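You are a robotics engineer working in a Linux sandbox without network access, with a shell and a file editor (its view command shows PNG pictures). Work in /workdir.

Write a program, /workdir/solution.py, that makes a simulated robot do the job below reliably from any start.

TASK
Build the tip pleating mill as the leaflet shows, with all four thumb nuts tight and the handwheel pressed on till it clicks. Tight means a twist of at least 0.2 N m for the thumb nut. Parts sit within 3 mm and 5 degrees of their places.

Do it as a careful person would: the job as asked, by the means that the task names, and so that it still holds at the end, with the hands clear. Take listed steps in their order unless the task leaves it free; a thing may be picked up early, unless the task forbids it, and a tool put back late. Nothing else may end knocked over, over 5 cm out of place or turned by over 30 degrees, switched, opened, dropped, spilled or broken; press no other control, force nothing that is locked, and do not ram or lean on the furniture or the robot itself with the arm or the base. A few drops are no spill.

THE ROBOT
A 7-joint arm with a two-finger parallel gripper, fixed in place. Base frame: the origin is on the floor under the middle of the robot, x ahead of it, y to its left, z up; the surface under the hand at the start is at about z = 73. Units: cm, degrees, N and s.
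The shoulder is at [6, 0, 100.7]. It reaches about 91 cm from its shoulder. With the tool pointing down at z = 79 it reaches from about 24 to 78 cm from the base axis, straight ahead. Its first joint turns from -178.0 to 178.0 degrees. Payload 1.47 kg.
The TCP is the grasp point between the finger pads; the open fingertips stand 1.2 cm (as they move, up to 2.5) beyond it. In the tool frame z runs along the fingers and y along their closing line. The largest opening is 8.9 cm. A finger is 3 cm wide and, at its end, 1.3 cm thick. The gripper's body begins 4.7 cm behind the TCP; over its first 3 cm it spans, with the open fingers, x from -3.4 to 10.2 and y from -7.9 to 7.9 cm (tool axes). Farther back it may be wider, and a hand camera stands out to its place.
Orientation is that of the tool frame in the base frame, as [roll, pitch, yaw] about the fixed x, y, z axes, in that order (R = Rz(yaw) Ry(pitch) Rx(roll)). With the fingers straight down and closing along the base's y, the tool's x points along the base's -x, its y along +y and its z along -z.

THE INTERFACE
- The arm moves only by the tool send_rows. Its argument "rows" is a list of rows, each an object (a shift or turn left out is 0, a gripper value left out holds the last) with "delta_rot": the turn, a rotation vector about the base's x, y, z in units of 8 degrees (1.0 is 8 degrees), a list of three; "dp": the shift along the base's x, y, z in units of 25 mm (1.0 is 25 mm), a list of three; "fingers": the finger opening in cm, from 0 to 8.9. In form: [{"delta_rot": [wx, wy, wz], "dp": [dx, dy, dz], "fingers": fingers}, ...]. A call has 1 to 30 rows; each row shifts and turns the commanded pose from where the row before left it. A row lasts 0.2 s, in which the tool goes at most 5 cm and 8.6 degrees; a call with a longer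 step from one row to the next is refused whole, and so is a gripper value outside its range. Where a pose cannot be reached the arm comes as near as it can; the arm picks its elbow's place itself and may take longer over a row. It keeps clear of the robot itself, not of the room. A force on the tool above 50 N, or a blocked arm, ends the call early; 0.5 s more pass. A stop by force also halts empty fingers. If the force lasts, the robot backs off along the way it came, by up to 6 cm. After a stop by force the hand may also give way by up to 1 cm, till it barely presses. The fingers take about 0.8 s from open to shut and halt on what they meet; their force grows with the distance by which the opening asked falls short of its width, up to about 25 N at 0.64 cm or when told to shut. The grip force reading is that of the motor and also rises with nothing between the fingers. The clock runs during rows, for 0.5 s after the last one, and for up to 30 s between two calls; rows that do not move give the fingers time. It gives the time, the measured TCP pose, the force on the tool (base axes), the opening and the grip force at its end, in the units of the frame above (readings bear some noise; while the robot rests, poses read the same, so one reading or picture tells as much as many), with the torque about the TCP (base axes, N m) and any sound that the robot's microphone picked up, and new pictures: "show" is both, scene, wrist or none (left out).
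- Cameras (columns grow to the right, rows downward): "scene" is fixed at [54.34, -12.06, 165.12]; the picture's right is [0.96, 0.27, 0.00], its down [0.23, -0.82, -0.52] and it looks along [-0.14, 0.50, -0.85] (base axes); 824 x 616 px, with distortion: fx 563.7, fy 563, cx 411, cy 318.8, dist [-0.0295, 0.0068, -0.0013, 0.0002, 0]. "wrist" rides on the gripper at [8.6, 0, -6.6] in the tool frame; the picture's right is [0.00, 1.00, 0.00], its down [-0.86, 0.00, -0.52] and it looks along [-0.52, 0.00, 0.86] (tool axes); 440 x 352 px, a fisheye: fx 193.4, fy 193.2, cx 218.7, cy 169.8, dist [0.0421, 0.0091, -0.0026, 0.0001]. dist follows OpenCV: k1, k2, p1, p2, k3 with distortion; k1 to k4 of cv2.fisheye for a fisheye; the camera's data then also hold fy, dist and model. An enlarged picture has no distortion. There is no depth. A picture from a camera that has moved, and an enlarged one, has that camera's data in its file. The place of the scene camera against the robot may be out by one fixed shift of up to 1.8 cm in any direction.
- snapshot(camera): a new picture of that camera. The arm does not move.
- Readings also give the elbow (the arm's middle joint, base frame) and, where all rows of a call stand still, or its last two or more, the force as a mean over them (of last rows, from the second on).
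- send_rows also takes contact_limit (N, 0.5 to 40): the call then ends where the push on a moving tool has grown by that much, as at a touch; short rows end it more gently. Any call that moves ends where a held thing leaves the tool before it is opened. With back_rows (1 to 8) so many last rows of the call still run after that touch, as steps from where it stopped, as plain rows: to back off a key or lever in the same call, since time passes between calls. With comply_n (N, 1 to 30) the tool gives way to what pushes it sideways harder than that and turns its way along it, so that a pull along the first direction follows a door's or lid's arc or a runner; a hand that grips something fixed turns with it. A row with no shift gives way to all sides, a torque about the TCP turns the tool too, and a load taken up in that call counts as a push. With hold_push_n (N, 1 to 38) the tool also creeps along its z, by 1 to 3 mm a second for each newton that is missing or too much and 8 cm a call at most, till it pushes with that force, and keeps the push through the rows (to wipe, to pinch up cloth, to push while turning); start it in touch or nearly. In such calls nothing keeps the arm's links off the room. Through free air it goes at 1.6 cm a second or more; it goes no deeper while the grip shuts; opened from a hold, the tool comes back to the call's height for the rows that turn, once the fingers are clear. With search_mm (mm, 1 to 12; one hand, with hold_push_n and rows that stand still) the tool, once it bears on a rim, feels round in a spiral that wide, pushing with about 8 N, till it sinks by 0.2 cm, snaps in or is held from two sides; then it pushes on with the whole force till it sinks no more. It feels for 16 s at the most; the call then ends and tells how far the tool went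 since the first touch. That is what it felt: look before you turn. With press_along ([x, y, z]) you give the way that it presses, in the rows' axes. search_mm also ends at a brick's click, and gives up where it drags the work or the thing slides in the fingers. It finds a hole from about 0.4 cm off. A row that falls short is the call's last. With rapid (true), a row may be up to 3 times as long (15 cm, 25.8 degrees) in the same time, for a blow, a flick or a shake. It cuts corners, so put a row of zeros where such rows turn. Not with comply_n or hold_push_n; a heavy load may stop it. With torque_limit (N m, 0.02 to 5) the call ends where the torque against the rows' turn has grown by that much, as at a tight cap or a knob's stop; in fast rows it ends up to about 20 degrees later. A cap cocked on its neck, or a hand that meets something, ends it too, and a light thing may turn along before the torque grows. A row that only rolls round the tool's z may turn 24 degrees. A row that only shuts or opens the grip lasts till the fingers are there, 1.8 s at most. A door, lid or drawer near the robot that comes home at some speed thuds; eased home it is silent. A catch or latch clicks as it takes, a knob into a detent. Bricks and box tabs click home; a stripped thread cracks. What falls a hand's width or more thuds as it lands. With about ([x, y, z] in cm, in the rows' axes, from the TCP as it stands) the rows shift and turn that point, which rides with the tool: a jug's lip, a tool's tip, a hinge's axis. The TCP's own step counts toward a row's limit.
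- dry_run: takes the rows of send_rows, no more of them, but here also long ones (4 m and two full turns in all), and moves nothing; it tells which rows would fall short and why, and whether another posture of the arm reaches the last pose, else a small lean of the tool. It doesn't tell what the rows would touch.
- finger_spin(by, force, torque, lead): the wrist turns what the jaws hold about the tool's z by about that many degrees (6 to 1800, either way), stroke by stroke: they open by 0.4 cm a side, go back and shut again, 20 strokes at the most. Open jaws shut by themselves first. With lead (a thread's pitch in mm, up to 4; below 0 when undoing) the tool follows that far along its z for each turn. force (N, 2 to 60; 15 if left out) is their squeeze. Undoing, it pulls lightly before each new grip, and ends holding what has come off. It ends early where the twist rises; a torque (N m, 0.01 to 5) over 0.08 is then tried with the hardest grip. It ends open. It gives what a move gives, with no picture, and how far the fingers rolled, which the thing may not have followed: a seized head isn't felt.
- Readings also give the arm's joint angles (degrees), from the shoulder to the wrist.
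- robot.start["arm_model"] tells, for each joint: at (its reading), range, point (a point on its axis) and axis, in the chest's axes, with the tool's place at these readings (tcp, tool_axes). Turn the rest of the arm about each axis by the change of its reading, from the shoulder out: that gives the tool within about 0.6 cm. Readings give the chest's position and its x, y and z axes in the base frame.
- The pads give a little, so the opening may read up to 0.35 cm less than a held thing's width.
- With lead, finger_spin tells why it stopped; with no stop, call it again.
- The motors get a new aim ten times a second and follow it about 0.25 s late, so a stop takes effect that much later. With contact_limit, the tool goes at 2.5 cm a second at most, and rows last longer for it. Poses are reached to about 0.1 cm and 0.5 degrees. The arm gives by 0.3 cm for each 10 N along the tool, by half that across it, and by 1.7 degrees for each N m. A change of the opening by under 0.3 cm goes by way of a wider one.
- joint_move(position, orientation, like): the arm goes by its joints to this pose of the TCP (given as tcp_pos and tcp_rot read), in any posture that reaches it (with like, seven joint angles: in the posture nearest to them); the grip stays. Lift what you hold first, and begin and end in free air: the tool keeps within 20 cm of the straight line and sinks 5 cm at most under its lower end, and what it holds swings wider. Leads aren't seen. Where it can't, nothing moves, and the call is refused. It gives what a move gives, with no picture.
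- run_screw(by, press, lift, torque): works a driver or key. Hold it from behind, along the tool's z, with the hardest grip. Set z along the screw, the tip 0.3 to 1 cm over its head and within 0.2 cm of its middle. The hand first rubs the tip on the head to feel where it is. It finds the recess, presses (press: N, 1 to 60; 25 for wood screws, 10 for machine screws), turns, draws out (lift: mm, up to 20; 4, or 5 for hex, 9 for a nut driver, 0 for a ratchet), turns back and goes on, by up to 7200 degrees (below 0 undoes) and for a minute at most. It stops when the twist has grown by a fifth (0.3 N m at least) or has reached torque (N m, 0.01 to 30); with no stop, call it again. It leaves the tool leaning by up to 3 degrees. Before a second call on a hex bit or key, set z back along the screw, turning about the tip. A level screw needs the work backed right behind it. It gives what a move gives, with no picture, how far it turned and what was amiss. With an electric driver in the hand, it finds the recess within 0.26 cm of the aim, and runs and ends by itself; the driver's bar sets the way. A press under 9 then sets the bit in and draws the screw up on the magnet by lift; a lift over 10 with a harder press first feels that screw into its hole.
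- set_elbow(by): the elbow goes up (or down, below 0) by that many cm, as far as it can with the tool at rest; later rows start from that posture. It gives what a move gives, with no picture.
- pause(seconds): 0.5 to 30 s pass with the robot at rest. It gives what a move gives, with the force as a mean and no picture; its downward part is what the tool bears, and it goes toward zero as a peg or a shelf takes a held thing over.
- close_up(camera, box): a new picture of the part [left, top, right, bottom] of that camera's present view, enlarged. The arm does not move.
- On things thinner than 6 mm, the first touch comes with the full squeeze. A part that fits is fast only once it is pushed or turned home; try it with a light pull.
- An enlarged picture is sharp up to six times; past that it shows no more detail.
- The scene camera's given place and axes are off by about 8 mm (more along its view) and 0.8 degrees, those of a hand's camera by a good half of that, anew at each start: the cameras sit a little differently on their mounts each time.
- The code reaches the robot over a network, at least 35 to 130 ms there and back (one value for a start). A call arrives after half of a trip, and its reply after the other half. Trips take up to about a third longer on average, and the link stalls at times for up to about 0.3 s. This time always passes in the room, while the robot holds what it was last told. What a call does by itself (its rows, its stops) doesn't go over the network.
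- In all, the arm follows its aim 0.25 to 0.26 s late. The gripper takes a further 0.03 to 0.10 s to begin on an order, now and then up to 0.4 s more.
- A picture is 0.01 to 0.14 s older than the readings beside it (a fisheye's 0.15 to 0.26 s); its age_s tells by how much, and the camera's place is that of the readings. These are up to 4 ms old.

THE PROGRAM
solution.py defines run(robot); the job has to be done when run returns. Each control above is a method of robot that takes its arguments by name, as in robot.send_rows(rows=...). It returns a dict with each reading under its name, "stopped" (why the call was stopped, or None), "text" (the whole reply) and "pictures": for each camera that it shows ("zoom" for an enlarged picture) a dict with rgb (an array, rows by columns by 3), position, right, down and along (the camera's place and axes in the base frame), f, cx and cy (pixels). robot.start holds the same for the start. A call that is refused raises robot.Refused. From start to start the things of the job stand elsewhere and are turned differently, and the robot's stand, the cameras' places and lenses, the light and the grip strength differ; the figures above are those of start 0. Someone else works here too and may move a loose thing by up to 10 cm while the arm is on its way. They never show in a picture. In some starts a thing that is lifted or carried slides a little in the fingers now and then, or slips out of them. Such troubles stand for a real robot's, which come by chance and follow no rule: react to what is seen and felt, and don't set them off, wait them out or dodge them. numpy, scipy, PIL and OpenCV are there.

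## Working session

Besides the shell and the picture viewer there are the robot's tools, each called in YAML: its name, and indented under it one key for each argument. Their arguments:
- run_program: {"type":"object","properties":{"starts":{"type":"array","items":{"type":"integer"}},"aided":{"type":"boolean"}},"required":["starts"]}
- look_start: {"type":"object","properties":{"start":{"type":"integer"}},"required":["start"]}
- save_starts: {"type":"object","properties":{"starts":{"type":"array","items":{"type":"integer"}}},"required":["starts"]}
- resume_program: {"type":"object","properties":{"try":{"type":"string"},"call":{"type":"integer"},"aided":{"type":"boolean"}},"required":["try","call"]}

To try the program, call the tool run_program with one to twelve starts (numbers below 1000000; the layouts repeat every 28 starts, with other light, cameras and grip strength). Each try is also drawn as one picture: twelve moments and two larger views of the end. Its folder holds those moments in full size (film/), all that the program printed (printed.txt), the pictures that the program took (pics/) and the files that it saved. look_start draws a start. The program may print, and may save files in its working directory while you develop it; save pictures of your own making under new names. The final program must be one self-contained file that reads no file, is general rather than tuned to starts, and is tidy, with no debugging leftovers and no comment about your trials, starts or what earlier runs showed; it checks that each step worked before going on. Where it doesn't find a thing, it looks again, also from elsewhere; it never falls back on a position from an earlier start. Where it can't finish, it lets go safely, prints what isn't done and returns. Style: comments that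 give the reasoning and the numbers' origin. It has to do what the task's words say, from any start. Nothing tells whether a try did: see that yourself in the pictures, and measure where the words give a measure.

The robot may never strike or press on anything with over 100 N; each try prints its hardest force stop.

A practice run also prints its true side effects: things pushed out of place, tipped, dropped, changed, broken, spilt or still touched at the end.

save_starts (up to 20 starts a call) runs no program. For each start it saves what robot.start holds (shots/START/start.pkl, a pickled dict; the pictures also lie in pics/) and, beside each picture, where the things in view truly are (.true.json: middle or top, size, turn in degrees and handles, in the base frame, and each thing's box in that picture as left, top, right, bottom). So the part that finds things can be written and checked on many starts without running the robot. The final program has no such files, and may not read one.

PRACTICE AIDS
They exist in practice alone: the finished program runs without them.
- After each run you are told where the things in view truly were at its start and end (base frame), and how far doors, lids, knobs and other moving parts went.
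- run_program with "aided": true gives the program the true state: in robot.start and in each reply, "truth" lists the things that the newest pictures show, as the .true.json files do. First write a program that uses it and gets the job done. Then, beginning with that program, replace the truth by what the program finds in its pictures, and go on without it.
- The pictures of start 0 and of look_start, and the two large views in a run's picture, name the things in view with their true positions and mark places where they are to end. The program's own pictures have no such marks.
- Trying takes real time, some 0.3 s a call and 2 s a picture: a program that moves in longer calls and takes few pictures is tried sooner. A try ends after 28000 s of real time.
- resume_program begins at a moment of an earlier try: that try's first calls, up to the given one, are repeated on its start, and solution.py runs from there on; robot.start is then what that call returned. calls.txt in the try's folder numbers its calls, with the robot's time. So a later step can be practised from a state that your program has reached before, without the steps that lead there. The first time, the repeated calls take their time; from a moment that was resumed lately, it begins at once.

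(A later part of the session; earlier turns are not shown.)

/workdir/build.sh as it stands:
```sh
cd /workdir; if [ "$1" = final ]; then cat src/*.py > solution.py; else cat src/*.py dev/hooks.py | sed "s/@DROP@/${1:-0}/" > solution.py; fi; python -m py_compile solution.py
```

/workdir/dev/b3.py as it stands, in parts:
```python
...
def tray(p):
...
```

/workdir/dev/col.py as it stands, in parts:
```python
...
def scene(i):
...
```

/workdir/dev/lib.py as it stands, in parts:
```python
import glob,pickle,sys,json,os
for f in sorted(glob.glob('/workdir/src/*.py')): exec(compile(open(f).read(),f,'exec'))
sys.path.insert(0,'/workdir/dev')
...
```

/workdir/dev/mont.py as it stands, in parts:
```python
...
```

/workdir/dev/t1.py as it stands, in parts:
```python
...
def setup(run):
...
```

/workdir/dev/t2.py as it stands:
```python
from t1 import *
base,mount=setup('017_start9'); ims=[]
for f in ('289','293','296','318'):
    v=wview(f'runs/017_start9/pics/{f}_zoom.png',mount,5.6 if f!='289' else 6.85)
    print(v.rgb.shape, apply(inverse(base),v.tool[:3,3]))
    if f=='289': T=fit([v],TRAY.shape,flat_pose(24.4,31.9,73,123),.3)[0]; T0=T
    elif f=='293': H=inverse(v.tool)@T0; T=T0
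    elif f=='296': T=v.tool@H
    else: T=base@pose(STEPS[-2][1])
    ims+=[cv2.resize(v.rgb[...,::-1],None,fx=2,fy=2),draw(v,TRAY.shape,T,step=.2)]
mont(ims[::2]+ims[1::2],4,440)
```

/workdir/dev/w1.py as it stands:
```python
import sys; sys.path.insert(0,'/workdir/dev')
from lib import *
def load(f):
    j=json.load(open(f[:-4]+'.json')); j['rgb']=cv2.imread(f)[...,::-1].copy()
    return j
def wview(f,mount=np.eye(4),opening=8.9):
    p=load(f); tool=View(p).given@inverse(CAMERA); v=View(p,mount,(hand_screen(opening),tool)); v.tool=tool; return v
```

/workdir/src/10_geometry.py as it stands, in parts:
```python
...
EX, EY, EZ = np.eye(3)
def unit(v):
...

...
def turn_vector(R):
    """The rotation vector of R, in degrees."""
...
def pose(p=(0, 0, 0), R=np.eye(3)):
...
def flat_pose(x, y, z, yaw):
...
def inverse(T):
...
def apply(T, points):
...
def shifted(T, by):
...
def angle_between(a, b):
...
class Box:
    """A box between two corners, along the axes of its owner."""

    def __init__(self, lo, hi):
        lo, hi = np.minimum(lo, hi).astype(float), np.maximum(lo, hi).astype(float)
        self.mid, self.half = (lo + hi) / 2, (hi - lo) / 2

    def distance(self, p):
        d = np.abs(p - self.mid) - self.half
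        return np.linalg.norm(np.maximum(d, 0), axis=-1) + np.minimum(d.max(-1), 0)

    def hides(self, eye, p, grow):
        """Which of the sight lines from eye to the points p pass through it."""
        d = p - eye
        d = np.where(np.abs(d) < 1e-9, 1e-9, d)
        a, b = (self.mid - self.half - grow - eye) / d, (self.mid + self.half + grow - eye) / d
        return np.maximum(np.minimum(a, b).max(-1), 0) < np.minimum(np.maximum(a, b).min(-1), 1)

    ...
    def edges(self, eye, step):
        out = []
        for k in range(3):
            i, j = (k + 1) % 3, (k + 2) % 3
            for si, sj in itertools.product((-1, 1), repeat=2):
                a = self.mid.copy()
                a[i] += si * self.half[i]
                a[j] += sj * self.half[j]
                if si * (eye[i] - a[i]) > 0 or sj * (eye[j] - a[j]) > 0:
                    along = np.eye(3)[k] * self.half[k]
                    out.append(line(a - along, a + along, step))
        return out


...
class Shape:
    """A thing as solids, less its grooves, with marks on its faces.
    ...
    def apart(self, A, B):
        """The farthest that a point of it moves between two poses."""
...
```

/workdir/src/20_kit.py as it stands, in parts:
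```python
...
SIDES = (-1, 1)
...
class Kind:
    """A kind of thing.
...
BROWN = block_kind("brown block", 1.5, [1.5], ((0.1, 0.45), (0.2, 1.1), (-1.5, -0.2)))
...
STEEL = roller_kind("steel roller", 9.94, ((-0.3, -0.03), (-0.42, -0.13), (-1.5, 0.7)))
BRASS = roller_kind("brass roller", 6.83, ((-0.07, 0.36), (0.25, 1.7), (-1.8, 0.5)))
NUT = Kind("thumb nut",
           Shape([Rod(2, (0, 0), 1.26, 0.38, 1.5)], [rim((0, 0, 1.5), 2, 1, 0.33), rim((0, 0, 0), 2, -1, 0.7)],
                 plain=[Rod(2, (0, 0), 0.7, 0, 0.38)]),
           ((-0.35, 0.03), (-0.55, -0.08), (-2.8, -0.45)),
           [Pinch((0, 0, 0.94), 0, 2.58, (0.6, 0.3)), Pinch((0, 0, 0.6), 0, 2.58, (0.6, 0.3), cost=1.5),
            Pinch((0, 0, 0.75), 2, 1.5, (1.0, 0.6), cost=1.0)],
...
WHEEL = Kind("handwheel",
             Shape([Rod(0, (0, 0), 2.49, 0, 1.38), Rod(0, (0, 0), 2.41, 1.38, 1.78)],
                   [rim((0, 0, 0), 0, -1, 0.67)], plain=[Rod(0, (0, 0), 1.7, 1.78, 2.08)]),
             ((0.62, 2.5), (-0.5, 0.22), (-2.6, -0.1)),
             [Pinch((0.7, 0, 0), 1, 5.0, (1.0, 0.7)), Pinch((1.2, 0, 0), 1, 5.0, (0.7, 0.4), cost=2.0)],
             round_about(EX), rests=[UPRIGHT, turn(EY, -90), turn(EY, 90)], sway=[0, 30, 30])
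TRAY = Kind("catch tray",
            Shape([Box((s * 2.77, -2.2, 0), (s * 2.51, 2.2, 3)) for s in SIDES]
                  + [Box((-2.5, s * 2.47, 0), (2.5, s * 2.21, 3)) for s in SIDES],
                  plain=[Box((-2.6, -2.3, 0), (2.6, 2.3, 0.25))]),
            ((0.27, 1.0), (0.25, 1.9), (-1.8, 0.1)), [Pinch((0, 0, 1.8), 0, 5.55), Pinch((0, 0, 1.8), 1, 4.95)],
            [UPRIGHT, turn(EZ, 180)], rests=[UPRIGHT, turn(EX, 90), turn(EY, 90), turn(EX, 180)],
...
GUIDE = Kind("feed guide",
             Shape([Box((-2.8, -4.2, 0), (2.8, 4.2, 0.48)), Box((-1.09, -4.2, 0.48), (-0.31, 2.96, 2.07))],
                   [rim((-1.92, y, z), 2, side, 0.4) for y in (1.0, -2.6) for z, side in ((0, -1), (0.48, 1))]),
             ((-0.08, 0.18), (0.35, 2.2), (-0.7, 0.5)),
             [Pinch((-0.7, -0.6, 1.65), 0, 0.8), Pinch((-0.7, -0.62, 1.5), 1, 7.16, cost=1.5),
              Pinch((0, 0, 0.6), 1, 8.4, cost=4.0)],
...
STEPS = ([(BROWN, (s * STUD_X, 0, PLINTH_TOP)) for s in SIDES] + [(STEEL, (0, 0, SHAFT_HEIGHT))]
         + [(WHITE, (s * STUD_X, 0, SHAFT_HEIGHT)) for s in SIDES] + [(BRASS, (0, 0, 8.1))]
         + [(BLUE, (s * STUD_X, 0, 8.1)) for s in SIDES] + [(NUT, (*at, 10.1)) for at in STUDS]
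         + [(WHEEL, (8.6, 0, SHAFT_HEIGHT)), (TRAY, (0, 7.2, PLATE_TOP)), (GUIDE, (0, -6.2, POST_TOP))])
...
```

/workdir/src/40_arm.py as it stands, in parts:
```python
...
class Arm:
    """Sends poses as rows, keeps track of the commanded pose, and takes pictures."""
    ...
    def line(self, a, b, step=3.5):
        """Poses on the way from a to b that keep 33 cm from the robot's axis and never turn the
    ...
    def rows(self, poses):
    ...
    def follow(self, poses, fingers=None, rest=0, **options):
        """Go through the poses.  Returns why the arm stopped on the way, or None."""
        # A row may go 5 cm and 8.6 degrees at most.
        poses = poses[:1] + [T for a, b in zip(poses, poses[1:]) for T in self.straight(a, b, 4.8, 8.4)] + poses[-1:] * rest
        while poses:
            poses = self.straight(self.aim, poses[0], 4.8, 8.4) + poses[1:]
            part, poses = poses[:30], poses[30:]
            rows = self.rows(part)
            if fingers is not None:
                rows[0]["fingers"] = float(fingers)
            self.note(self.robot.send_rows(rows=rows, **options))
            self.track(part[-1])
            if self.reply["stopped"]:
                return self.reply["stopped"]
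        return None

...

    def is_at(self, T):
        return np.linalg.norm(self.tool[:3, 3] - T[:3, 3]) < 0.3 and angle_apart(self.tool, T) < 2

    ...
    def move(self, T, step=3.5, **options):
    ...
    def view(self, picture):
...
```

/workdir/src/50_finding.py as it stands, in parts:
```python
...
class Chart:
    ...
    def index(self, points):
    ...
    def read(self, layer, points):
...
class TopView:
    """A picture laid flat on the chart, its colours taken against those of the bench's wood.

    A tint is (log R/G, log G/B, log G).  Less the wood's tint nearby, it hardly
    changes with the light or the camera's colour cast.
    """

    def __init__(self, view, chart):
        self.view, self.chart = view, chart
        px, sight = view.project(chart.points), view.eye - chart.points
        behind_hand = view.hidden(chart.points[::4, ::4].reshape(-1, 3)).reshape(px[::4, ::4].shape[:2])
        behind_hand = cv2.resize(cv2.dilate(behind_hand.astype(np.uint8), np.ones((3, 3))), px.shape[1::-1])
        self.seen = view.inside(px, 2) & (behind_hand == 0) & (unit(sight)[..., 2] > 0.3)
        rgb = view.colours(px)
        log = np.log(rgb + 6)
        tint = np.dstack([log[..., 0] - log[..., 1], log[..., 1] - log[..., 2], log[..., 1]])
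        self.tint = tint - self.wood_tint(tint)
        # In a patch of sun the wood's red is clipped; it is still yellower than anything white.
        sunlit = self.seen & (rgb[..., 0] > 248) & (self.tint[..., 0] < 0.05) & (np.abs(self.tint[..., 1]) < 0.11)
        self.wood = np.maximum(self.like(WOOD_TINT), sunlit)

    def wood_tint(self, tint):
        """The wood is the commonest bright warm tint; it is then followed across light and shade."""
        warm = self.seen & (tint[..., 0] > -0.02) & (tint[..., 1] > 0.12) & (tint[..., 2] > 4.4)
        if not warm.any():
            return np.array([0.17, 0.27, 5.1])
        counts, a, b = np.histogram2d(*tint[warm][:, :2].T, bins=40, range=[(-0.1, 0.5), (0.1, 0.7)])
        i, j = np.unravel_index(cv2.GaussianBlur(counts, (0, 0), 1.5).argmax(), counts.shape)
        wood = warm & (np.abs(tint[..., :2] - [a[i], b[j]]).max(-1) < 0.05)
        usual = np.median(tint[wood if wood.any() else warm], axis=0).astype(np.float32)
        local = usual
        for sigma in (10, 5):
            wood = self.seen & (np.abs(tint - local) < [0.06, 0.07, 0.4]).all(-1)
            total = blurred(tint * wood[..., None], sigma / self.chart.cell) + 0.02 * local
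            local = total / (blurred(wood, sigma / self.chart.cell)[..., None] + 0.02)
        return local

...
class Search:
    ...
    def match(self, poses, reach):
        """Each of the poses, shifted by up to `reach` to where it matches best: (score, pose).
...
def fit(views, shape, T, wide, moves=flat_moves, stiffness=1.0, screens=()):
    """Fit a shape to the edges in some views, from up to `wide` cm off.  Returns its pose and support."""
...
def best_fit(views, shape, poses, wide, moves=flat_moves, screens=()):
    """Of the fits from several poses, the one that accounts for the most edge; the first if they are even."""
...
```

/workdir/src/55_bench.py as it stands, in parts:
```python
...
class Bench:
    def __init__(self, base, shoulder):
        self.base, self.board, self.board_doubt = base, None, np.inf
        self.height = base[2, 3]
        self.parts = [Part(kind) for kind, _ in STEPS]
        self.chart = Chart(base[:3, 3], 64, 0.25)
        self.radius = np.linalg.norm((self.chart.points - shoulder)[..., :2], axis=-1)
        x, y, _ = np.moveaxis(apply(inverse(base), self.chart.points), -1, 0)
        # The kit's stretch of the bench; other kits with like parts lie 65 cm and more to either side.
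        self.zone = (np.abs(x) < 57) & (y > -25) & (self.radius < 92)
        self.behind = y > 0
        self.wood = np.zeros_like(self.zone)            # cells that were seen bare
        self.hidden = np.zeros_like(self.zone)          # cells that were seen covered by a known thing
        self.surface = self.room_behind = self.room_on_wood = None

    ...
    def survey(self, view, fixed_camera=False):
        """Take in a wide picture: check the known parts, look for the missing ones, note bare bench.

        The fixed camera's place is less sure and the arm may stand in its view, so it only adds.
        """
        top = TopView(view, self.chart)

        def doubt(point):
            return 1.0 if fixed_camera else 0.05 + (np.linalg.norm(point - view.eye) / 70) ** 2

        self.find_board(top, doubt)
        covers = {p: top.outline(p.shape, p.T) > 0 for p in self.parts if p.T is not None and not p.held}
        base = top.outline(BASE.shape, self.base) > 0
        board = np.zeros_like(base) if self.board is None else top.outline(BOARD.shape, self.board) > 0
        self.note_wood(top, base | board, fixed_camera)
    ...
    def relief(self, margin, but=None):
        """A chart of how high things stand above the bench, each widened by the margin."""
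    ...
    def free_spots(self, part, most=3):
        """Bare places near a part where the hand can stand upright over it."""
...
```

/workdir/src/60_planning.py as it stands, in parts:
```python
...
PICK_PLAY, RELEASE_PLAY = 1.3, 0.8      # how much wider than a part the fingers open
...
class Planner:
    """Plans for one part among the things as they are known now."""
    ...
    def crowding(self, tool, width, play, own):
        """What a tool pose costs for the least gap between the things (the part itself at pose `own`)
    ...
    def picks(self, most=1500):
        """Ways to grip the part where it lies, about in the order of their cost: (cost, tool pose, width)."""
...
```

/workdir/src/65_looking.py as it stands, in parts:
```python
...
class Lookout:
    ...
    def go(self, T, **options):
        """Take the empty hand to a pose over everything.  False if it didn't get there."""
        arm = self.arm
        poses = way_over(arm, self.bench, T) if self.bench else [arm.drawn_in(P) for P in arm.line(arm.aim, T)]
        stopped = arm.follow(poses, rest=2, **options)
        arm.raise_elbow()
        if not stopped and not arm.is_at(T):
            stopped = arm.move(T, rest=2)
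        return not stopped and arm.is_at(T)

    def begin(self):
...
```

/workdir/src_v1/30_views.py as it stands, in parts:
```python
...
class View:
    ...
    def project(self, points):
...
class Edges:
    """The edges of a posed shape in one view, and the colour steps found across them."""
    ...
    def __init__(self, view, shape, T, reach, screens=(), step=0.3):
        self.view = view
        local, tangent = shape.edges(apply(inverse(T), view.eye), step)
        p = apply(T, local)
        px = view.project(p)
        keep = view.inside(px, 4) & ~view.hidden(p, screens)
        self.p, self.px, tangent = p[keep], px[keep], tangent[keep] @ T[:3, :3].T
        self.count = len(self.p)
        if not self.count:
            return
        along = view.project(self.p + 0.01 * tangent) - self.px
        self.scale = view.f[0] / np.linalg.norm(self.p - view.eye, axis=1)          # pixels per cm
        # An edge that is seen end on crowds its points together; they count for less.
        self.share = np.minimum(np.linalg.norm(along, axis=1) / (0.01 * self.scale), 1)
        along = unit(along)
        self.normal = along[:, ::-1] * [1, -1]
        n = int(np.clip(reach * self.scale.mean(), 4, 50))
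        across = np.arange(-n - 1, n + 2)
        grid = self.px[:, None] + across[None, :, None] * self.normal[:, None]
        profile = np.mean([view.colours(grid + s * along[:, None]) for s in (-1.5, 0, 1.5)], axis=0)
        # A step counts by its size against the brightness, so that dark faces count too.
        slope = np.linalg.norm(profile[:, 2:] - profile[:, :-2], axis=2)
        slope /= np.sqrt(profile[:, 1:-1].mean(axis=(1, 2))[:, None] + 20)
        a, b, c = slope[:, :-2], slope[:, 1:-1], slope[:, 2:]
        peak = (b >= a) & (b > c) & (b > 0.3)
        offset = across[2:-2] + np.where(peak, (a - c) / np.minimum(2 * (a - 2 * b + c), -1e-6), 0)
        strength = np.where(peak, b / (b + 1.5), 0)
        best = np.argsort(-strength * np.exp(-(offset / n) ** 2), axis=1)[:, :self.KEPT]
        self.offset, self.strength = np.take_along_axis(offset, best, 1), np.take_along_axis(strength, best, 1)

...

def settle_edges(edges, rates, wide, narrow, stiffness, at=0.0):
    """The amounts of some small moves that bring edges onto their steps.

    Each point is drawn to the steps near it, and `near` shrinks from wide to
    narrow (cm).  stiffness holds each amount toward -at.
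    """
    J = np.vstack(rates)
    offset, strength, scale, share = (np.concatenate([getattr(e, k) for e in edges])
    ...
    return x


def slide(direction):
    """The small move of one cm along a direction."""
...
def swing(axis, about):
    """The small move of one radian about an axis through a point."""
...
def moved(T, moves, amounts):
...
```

```bash
cd /workdir && cat dev/p2.py | cut -c1-220; cat > dev/p3.py <<'E'
exec(open('/workdir/dev/col.py').read().split("if __name__")[0])
import time
bases=pickle.load(open('/workdir/dev/bases.pkl','rb'))
class R: pass
def state(i,done):
    v,th,s=scene(i); r=R(); r.start=s; arm=Arm(r)
    b=Bench(bases[i],arm.shoulder); b.survey(v,True); th=list(th)
    for p in b.parts:
        k=[j for j,t in enumerate(th) if t[0]==p.kind.name][0]; p.T=th.pop(k)[1]
        if p.kind not in (STEEL,BRASS,WHEEL): p.T[2,3]=73
    for p,(k,at) in list(zip(b.parts,STEPS))[:done]: p.T=b.base@pose(at); p.placed=True
    return arm,b
if __name__=='__main__':
    arm,b=state(6,1); p=b.parts[1]; p.T=flat_pose(31.3,57,73,55-90)@BROWN.rests[2]; b.parts[2].T=flat_pose(31.4,53.2,73,-102)
    p.T=flat_pose(31.3,57,73,55)@BROWN.rests[2]
    P=Planner(arm,b,p); pk=P.picks(99999); print(len(pk))
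    ok=[(round(c,1),w,round(angle_between(t[:3,2],-EZ))) for c,t,w in pk if np.isfinite(P.crowding(t,w,PICK_PLAY,p.T))]; print(len(ok),ok[:10]); print(b.free_spots(p))
    h=b.relief(0); im=cv2.cvtColor(np.clip(h*40,0,255).astype('u1'),cv2.COLOR_GRAY2BGR); cv2.imwrite('pics/m.png',im[::-1])
E
python dev/p3.py; python dev/mont.py 2 440 runs/017_start6/pics/172_wrist.png runs/017_start6/pics/173_zoom.png
```

```text
exec(open('/workdir/dev/col.py').read().split("if __name__")[0])
import time
cv2.setNumThreads(1)
bases=pickle.load(open('/workdir/dev/bases.pkl','rb'))
class R: pass
i=int(sys.argv[1]); rng=np.random.default_rng(i)
v,th,s=scene(i); r=R(); r.start=s; arm=Arm(r)
b=Bench(bases[i],arm.shoulder); b.survey(v,True)
th=list(th)
for p in b.parts:
    k=[j for j,t in enumerate(th) if t[0]==p.kind.name][0]; p.T=th.pop(k)[1]
seen=set()
for p,(k,at) in zip(b.parts,STEPS):
    goal=b.base@pose(at)
    if k not in seen:
      seen.add(k)
      for ri,rest in enumerate(k.rests):
        if ri==0: continue
        p.T=flat_pose(*b.free_spots(p)[0],rng.uniform(0,360))@pose(-apply(rest,k.shape.mid)*[1,1,0])@rest; p.set_aside=0; o='%s rest %d:'%(k.name,ri); t0=time.time()
        for n in range(5):
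            pl=Planner(arm,b,p).plan(goal)
            if pl is None: o+=' NONE'; break
            tl=pl.goal@inverse(p.T)@pl.pick
            l1,l2=angle_between(pl.pick[:3,2],-EZ),angle_between(tl[:3,2],-EZ)
            o+=' [%s w%.1f l%.0f/%.0f c%.0f r%d t%.0f]'%('D' if pl.final else 'A',pl.width,l1,l2,pl.cost,*k.nearest_rest(pl.goal))
            if pl.final: break
            p.T=k.settled(pl.goal,73); arm.tool=tl; p.set_aside+=1
        print(o,'%.0fs'%(time.time()-t0),flush=True)
    p.T=goal; p.placed=True
73
0 []
[array([ 6.813, 61.941, 73.   ]), array([14.063, 65.441, 73.   ]), array([-0.687, 64.941, 73.   ])]
```

View /workdir/pics/m.png

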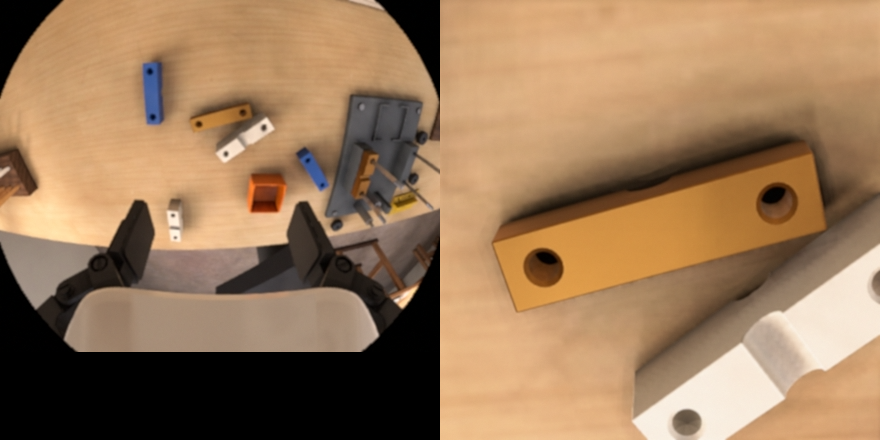

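```bash
cd /workdir && cp -r src src_v2 && python - <<'E'
def sub(p,a,b,n=1):
    s=open(p).read(); assert s.count(a)>=1,(p,a); open(p,'w').write(s.replace(a,b) if n==0 else s.replace(a,b,n))
g='src/10_geometry.py'
sub(g,'''    """A box between two corners, along the axes of its owner."""

    def __init__(self, lo, hi):
        lo, hi = np.minimum(lo, hi).astype(float), np.maximum(lo, hi).astype(float)
        self.mid, self.half = (lo + hi) / 2, (hi - lo) / 2
''','''    """A box between two corners, along the axes of its owner; all edges but the top ones may be rounded."""

    def __init__(self, lo, hi, rounding=0.0):
        lo, hi = np.minimum(lo, hi).astype(float), np.maximum(lo, hi).astype(float)
        self.mid, self.half, self.rounding = (lo + hi) / 2, (hi - lo) / 2, rounding
''')
sub(g,'''        d = p - eye
        d = np.where(np.abs(d) < 1e-9, 1e-9, d)
        a, b = (self.mid - self.half - grow - eye) / d, (self.mid + self.half + grow - eye) / d
''','''        d, half = p - eye, self.half + grow - 0.3 * self.rounding
        d = np.where(np.abs(d) < 1e-9, 1e-9, d)
        a, b = (self.mid - half - eye) / d, (self.mid + half - eye) / d
''')
sub(g,'''                a = self.mid.copy()
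                a[i] += si * self.half[i]
                a[j] += sj * self.half[j]
                if si * (eye[i] - a[i]) > 0 or sj * (eye[j] - a[j]) > 0:
                    along = np.eye(3)[k] * self.half[k]
                    out.append(line(a - along, a + along, step))
''','''                u, v, along = si * np.eye(3)[i], sj * np.eye(3)[j], np.eye(3)[k]
                a = self.mid + (u + v) * self.half
                faces = [n for n in (u, v) if n @ (eye - a) > 0]
                if self.rounding and (u + v)[2] <= 0:
                    # A rounded edge shows only as an outline, where the sight line grazes it.
                    grazed = unit(np.cross(along, eye - a))
                    a += self.rounding * (grazed * np.sign(grazed @ (u + v)) - u - v)
                    faces *= len(faces) == 1
                if faces:
                    along = along * (self.half[k] - self.rounding)
                    out.append(line(a - along, a + along, step))
''')
k='src/20_kit.py'
s=open(k).read(); a=s.index('TRAY = Kind'); b=s.index('            ((0.27, 1.0)')
s=s[:a]+'''TRAY = Kind("catch tray",
            Shape([Box((-2.8, -2.5, 0), (2.8, 2.5, 3), rounding=0.4)],
                  [(*line((s * 2.52, -2, 3), (s * 2.52, 2, 3), 0.15), EZ) for s in SIDES]
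                  + [(*line((-2.3, s * 2.22, 3), (2.3, s * 2.22, 3), 0.15), EZ) for s in SIDES]),
'''+s[b:]
open(k,'w').write(s)

f='src/50_finding.py'
sub(f,'''    changes with the light or the camera's colour cast.
    """

    def __init__(self, view, chart):''','''    changes with the light or the camera's colour cast.  `on_bench` marks cells that are
    known to lie on the bench; it keeps the cream leaflet from being taken for the wood.
    """

    def __init__(self, view, chart, on_bench=True):''')
sub(f,'''self.wood_tint(tint)
''','''self.wood_tint(tint, (on_bench + 0.01) / np.linalg.norm(sight, axis=-1) ** 3)
''')
sub(f,'def wood_tint(self, tint):','def wood_tint(self, tint, weight):')
sub(f,'''range=[(-0.1, 0.5), (0.1, 0.7)])''','''range=[(-0.1, 0.5), (0.1, 0.7)],
                                      weights=weight[warm])''')
b='src/55_bench.py'
sub(b,'''        self.behind = y > 0
''','''        self.behind = y > 0
        self.strip = self.zone & (np.abs(y) < 11)       # the bench is at least as deep as the base
''')
sub(b,"top = TopView(view, self.chart)\n","top = TopView(view, self.chart, self.strip | self.wood)\n")

a='src/40_arm.py'
s=open(a).read(); i=s.index('            self.track(part[-1])'); j=s.index('    def is_at')
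s=s[:i]+'''            self.track(part[-1], 0.15 if np.abs([row["dp"] for row in rows[-4:]]).max() > 0.25 else 0.4)
            if self.reply["stopped"]:
                return self.reply["stopped"]
        return None

    def track(self, wanted, trust):
        """Update the commanded pose, which drifts by some 0.04 cm a call.  The arm ends a slow move 0.05 cm
        from it and a fast one up to 0.3 cm, so a reading is trusted in part; after a stop it is all there is."""
        off, w = self.tool[:3, 3] - wanted[:3, 3], turn_vector(self.tool[:3, :3] @ wanted[:3, :3].T)
        near = not self.reply["stopped"] and np.linalg.norm(off) < 0.7
        self.aim = pose(wanted[:3, 3] + (trust if near else 1) * off,
                        Rotation.from_rotvec(w * (0.2 if near and np.linalg.norm(w) < 0.8 else 1),
                                             degrees=True).as_matrix() @ wanted[:3, :3])

'''+s[j:]
s=s.replace('''    def is_at(self, T):
        return np.linalg.norm(self.tool[:3, 3] - T[:3, 3]) < 0.3 and''','''    def is_at(self, T, within=0.35):
        return np.linalg.norm(self.tool[:3, 3] - T[:3, 3]) < within and''')
open(a,'w').write(s)
sub('src/65_looking.py','''        if not stopped and not arm.is_at(T):
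            stopped = arm.move(T, rest=2)
        return not stopped and arm.is_at(T)
''','''        return not stopped and arm.is_at(T, 1.0)
''')
E
python dev/t1.py; cp pics/m.png pics/a.png; python dev/t2.py; python - <<'E'
import cv2,numpy as np
a=cv2.imread('/workdir/pics/a.png')[480:]; b=cv2.imread('/workdir/pics/m.png')[440:]
a=cv2.resize(a,(b.shape[1]//2,int(a.shape[0]*b.shape[1]/2/a.shape[1])))
cv2.imwrite('/workdir/pics/m.png',np.vstack([np.hstack([a,a*0]),b]))
E
```

```text
(440, 440, 3) [-13.131 -13.391  10.366]
(440, 440, 3) [-13.2   -13.737   3.403]
(440, 440, 3) [-0.197  7.654 15.791]
(440, 440, 3) [-0.974  8.483  9.852]
```

View /workdir/pics/m.png

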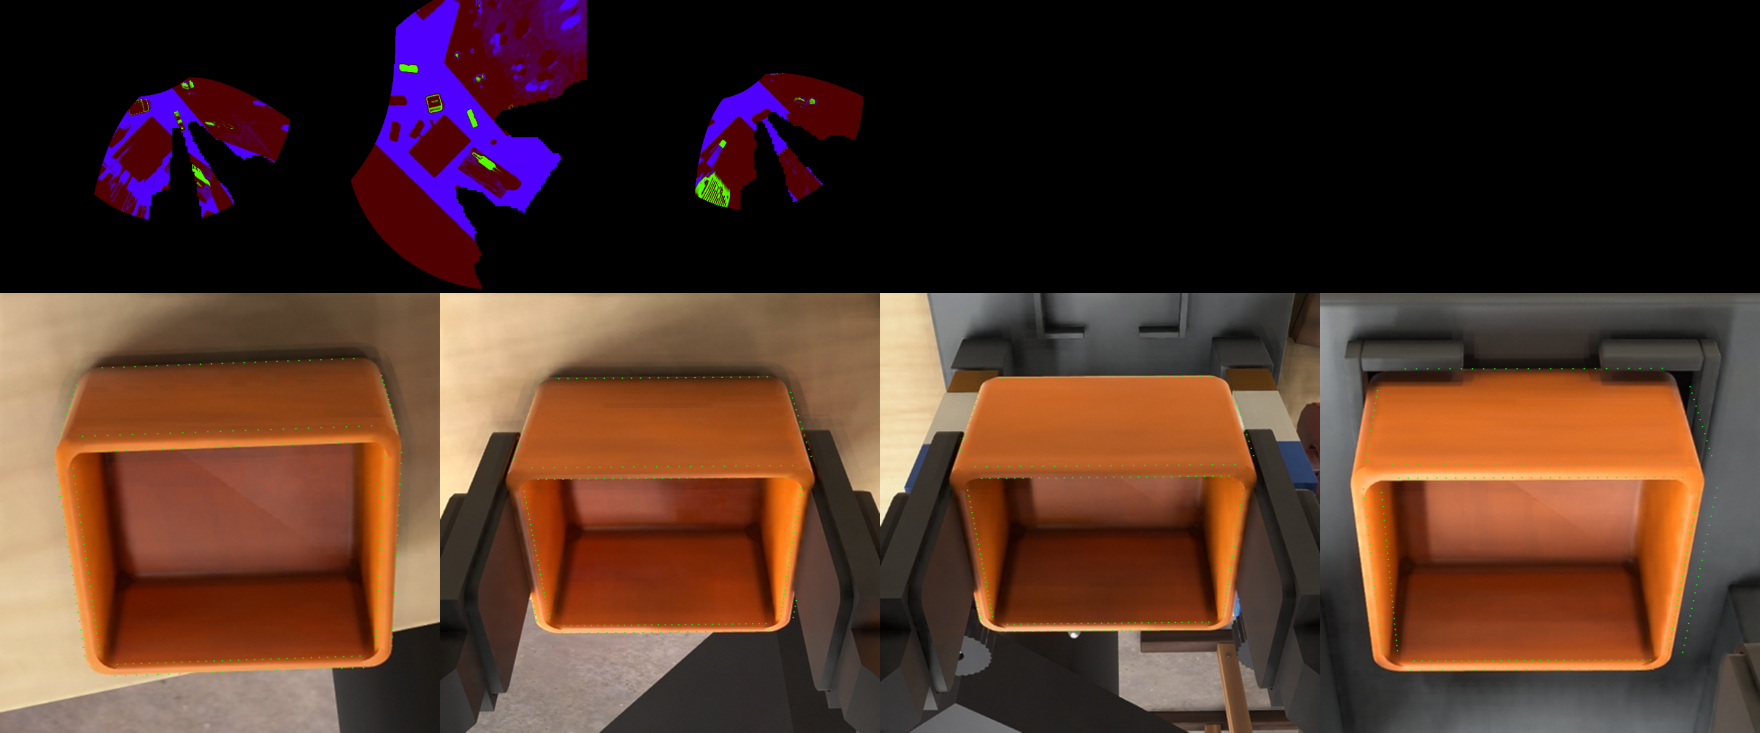

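```bash
cd /workdir && cat > dev/t4.py <<'E'
from t1 import *
def orange(f):
    x=cv2.imread(f).astype(float); return ((x[...,2]>1.45*x[...,1])&(x[...,1]>1.5*x[...,0])).mean()
import pickle
C=pickle.load(open('dev/tray.pkl','rb')) if os.path.exists('dev/tray.pkl') else {}
for run in '015_start0 015_start3 015_start8 015_start17 017_start1 017_start2 017_start4 017_start9 017_start12 017_start13 017_start14'.split():
    base,mount=setup(run)
    if run not in C: C[run]=[f for f in sorted(glob.glob(f'runs/{run}/pics/*_zoom.png'))[-40:] if orange(f)>.2][:3]
    fs=C[run]; t=[t for t in json.load(open('shots/%s/pics/000_scene.true.json'%run.split('start')[1]))['things'] if 'tray' in t['name']][0]
    T0=flat_pose(*t['centre'][:2],73,t['yaw']); v=wview(fs[0],mount,6.85); T,s=fit([v],TRAY.shape,T0,.3); o='%s ex %.2f %s'%(run,s,(T-T0)[:2,3].round(2))
    H=None
    for f in fs[1:]:
        v=wview(f,mount,5.6); tool=v.tool
        if H is None: H=inverse(tool)@T; H[1,3]-=apply(H,TRAY.shape.mid)[1]
        sl=[slide(tool[:3,i]) for i in range(3)]; pv=swing(tool[:3,1],apply(tool,(0,0,1.5)))
        near=fit([v],TRAY.shape,tool@H,.15,lambda _:sl); down=unit(-EZ+tool[2,1]*tool[:3,1])
        st=[shifted(moved(tool@H,[pv],[np.radians(a)]),d*down) for d in (0,.4,.8,1.2) for a in (0,-7,7,-15,15)]
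        far=max((fit([v],TRAY.shape,S,.25,lambda _:sl+[pv]) for S in st),key=lambda f:f[1])
        o+=' | %.2f/%.2f d %s far %.2f'%(near[1],far[1],(inverse(tool)@near[0]-H)[:3,3].round(2),TRAY.shape.apart(far[0],tool@H))
    print(o)
pickle.dump(C,open('dev/tray.pkl','wb'))
E
python dev/t4.py
```

```text
015_start0 ex 0.59 [-0.07  0.02] | 0.55/0.56 d [ 0.01 -0.1   0.01] far 0.12 | 0.54/0.56 d [ 0.1   0.04 -0.07] far 0.18
015_start3 ex 0.59 [ 0.02 -0.03] | 0.52/0.53 d [ 0.04  0.13 -0.01] far 0.18 | 0.51/0.52 d [ 0.17  0.08 -0.15] far 0.27
015_start8 ex 0.55 [ 0.08 -0.05] | 0.54/0.58 d [0.01 0.   0.04] far 0.19 | 0.57/0.55 d [ 0.18  0.05 -0.18] far 0.27
015_start17 ex 0.47 [ 0.08 -0.  ] | 0.39/0.45 d [ 0.22 -0.08 -0.22] far 0.23 | 0.56/0.57 d [ 0.1  -0.05 -0.05] far 0.16
017_start1 ex 0.57 [-0.03  0.07] | 0.54/0.57 d [-0.06  0.17  0.04] far 0.39 | 0.56/0.58 d [ 0.1   0.12 -0.11] far 0.24
017_start2 ex 0.54 [-0.02 -0.01] | 0.56/0.56 d [-0.01  0.    0.08] far 0.40 | 0.54/0.54 d [ 0.18  0.08 -0.13] far 0.18
017_start4 ex 0.55 [0.07 0.1 ] | 0.53/0.58 d [-0.11 -0.04  0.14] far 0.34 | 0.57/0.61 d [ 0.02 -0.03  0.04] far 0.14
017_start9 ex 0.50 [-0.04  0.09] | 0.49/0.56 d [ 0.06 -0.07 -0.05] far 0.59 | 0.55/0.58 d [ 0.11  0.06 -0.1 ] far 0.59
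017_start12 ex 0.51 [-0.01  0.  ] | 0.48/0.53 d [-0.01 -0.04  0.06] far 0.35 | 0.50/0.52 d [ 0.09 -0.07 -0.03] far 0.14
017_start13 ex 0.49 [-0.04  0.09] | 0.53/0.53 d [-0.02  0.02  0.05] far 0.06 | 0.00/0.00 d [0. 0. 0.] far 0.00
017_start14 ex 0.60 [ 0.05 -0.07] | 0.47/0.51 d [ 0.17 -0.   -0.17] far 0.34 | 0.48/0.49 d [ 0.04 -0.1   0.01] far 0.49
```

```bash
cd /workdir && cat > dev/ed.py <<'E'
def sub(p,a,b,n=1):
    p='/workdir/src/'+p if not p.startswith('dev') else '/workdir/'+p
    s=open(p).read(); assert s.count(a)>=1,(p,a); open(p,'w').write(s.replace(a,b) if n==0 else s.replace(a,b,n))
def between(p,a,b,new):
    p='/workdir/src/'+p if not p.startswith('dev') else '/workdir/'+p
    s=open(p).read(); i=s.index(a); j=s.index(b,i) if b else len(s); open(p,'w').write(s[:i]+new+s[j:])
G,K,V,A,F,B,P,L,J='10_geometry.py 20_kit.py 30_views.py 40_arm.py 50_finding.py 55_bench.py 60_planning.py 65_looking.py 70_job.py'.split()
H='dev/hooks.py'
E
python - <<'E'
exec(open('/workdir/dev/ed.py').read())
sub(V,'self.p, self.px, tangent = p[keep]','self.p, self.px, self.tangent = p[keep]')
sub(V,'self.p + 0.01 * tangent)','self.p + 0.01 * self.tangent)')
sub(V,'''def settle_edges(''','''class Outline:
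    """A thing's edges just as one picture shows them.  In later fits it stands in for the
    shape, whose small faults (chamfers, roundings) then don't read as a move."""

    def __init__(self, view, shape, T):
        self.size, e = shape.size, Edges(view, shape, T, 0.3, step=0.15)
        self.p = self.tangent = np.zeros((0, 3))
        if e.count:
            pull = e.strength * np.exp(-0.5 * (e.offset / (0.12 * e.scale[:, None])) ** 2)
            offset, keep = e.offset[np.arange(e.count), pull.argmax(1)], (pull.max(1) > 0.25) & (e.share > 0.3)
            across = unit(np.cross(e.tangent, e.p - view.eye))
            rate = ((view.project(e.p + 0.01 * across) - e.px) * e.normal).sum(1) / 0.01
            self.p = apply(inverse(T), (e.p + across * (offset / rate)[:, None])[keep])
            self.tangent = e.tangent[keep] @ T[:3, :3]

    def edges(self, eye, step):
        return self.p, self.tangent


def settle_edges(''')
E
cat > dev/t5.py <<'E'
from t1 import *
import re
# pairs: rebuild the in-hand pose by fitting the examine picture from the logged position
def run_pairs(run):
    base,mount=setup(run); lines=open(f'runs/{run}/log.txt').read().split('\n')
    zs=sorted(glob.glob(f'runs/{run}/pics/*_zoom.png')); cs=[int(l.split()[0]) for l in open(f'runs/{run}/calls.txt') if 'close_up' in l]
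    assert len(zs)==len(cs),(len(zs),len(cs)); Z=dict(zip(cs,zs)); out=[]
    for l in lines:
        m=re.match(r'\[(\d+) \d+s\] (?:!! )?(examine|grip|hold|plan) (\w+ \w+)',l)
        if not m: continue
        n,what,k=int(m[1]),m[2],KINDS.get(m[3])
        if what=='examine' and 'True' in l: ex=Z[n]
        if what=='plan': at=[float(x) for x in re.findall(r'-?\d+\.\d*',l)[:3]]; w=float(re.search(r' w(\d\.\d)',l)[1])
        if what=='grip' and n in Z:
            v=wview(ex,mount,min(w+1.3,8.9))
            T=best_fit([v],k.shape,[base@flat_pose(*at,a) for a in range(0,360 if k in(STEEL,WHEEL,GUIDE) else 180 if k is not NUT else 1,12)],.4,flat_moves if at[2]<.1 else free_height_moves)[0]
            g=wview(Z[n],mount,w); H=inverse(g.tool)@T; G=Z[n]
            H=inverse(g.tool)@fit([g],k.shape,T,.1,lambda T:[slide(g.tool[:3,1]),swing(g.tool[:3,2],apply(T,k.shape.mid))])[0]
        if what=='hold' and n in Z: out.append((run,n,k.name,w,G,Z[n],H,mount,'SLID' in l))
    return out
if not os.path.exists('dev/pairs.pkl'):
    pickle.dump([p for r in '015_start0 015_start3 015_start8 015_start17 017_start1 017_start2 017_start9 017_start12 017_start14'.split() for p in run_pairs(r)],open('dev/pairs.pkl','wb'))
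D={}
for run,n,k,w,G,Z,H,mount,slid in pickle.load(open('dev/pairs.pkl','rb')):
    k=KINDS[k]; g,v=wview(G,mount,w),wview(Z,mount,w); O=Outline(g,k.shape,g.tool@H); tool=v.tool
    sl=[slide(tool[:3,i]) for i in (0,1,2)]; pv=swing(tool[:3,1],apply(tool,(0,0,1.5)))
    near=fit([v],O,tool@H,.15,lambda _:sl); down=unit(-EZ+tool[2,1]*tool[:3,1])
    st=[shifted(moved(tool@H,[pv],[np.radians(a)]),d*down) for d in (0,.4,.8,1.2) for a in (0,-7,7,-15,15)]
    far=max((fit([v],O,S,.25,lambda _:sl+[pv]) for S in st),key=lambda f:f[1])
    a=k.shape.apart(near[0],tool@H); D.setdefault(k.name,[]).append((near[1],far[1]-near[1],a))
    if slid or a>.1 or far[1]-near[1]>.03: print(run,n,k.name,'SLID' if slid else '','%.2f/%.2f d %s far %.2f'%(near[1],far[1],(inverse(tool)@near[0]-H)[:3,3].round(2),k.shape.apart(far[0],tool@H)))
for k,x in D.items(): print(k,len(x),np.median(x,0).round(2),np.min(x,0)[0].round(2))
E
time python dev/t5.py
```

```text
015_start17 95 brass roller SLID 0.71/0.71 d [ 0.01 -0.    0.  ] far 0.01
015_start17 273 feed guide SLID 0.60/0.67 d [-0.08  0.01  0.5 ] far 0.66
017_start1 23 brown block SLID 0.75/0.75 d [-0.01 -0.    0.31] far 0.30
017_start1 71 white block SLID 0.77/0.77 d [-0.02  0.01  0.28] far 0.28
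017_start1 267 catch tray  0.56/0.56 d [ 0.13 -0.04 -0.13] far 0.21
017_start2 282 catch tray  0.67/0.67 d [ 0.07  0.03 -0.06] far 0.14
017_start9 252 catch tray SLID 0.63/0.64 d [ 0.   -0.01  0.  ] far 0.02
017_start9 261 catch tray  0.65/0.70 d [-0.01 -0.01  0.  ] far 0.09
017_start12 241 catch tray SLID 0.63/0.64 d [ 0.07 -0.03 -0.07] far 0.16
017_start12 259 catch tray  0.58/0.66 d [-0.02 -0.01 -0.04] far 0.22
017_start12 268 catch tray SLID 0.42/0.63 d [0.   0.01 0.07] far 0.63
017_start12 270 catch tray  0.37/0.66 d [-0.04 -0.01  0.12] far 0.68
017_start12 283 catch tray SLID 0.67/0.66 d [ 0.08 -0.03 -0.07] far 0.14
017_start12 310 catch tray  0.61/0.66 d [-0.01 -0.01 -0.05] far 0.13
017_start12 312 catch tray  0.60/0.65 d [-0.05  0.01 -0.  ] far 0.09
017_start12 325 catch tray SLID 0.62/0.63 d [ 0.08 -0.03 -0.07] far 0.17
017_start12 334 catch tray  0.58/0.63 d [ 0.01 -0.02 -0.04] far 0.19
017_start12 343 catch tray  0.57/0.63 d [-0.09  0.    0.02] far 0.19
017_start12 352 catch tray  0.59/0.65 d [-0.03 -0.01 -0.03] far 0.24
017_start12 354 catch tray  0.62/0.67 d [-0.07  0.    0.01] far 0.06
017_start12 367 catch tray SLID 0.62/0.62 d [ 0.13 -0.05 -0.1 ] far 0.22
017_start12 376 catch tray  0.60/0.64 d [ 0.01 -0.01 -0.03] far 0.23
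017_start12 385 catch tray  0.58/0.62 d [-0.01 -0.01 -0.04] far 0.27
017_start12 394 catch tray SLID 0.41/0.65 d [0.03 0.01 0.09] far 0.60
017_start12 407 catch tray SLID 0.65/0.65 d [ 0.03 -0.   -0.03] far 0.04
017_start14 272 catch tray SLID 0.65/0.65 d [ 0.01  0.01 -0.01] far 0.02
017_start14 314 catch tray SLID 0.69/0.68 d [ 0.02  0.02 -0.02] far 0.03
brown block 22 [0.72 0.   0.01] 0.66
steel roller 9 [0.63 0.   0.01] 0.57
white block 20 [0.77 0.   0.01] 0.64
brass roller 9 [0.7  0.   0.01] 0.65
blue block 18 [0.76 0.   0.01] 0.63
thumb nut 42 [ 0.69 -0.    0.02] 0.59
catch tray 42 [0.63 0.   0.05] 0.37
feed guide 11 [0.71 0.   0.02] 0.6
real	1m37.418s
user	1m37.207s
sys	0m0.304s
```

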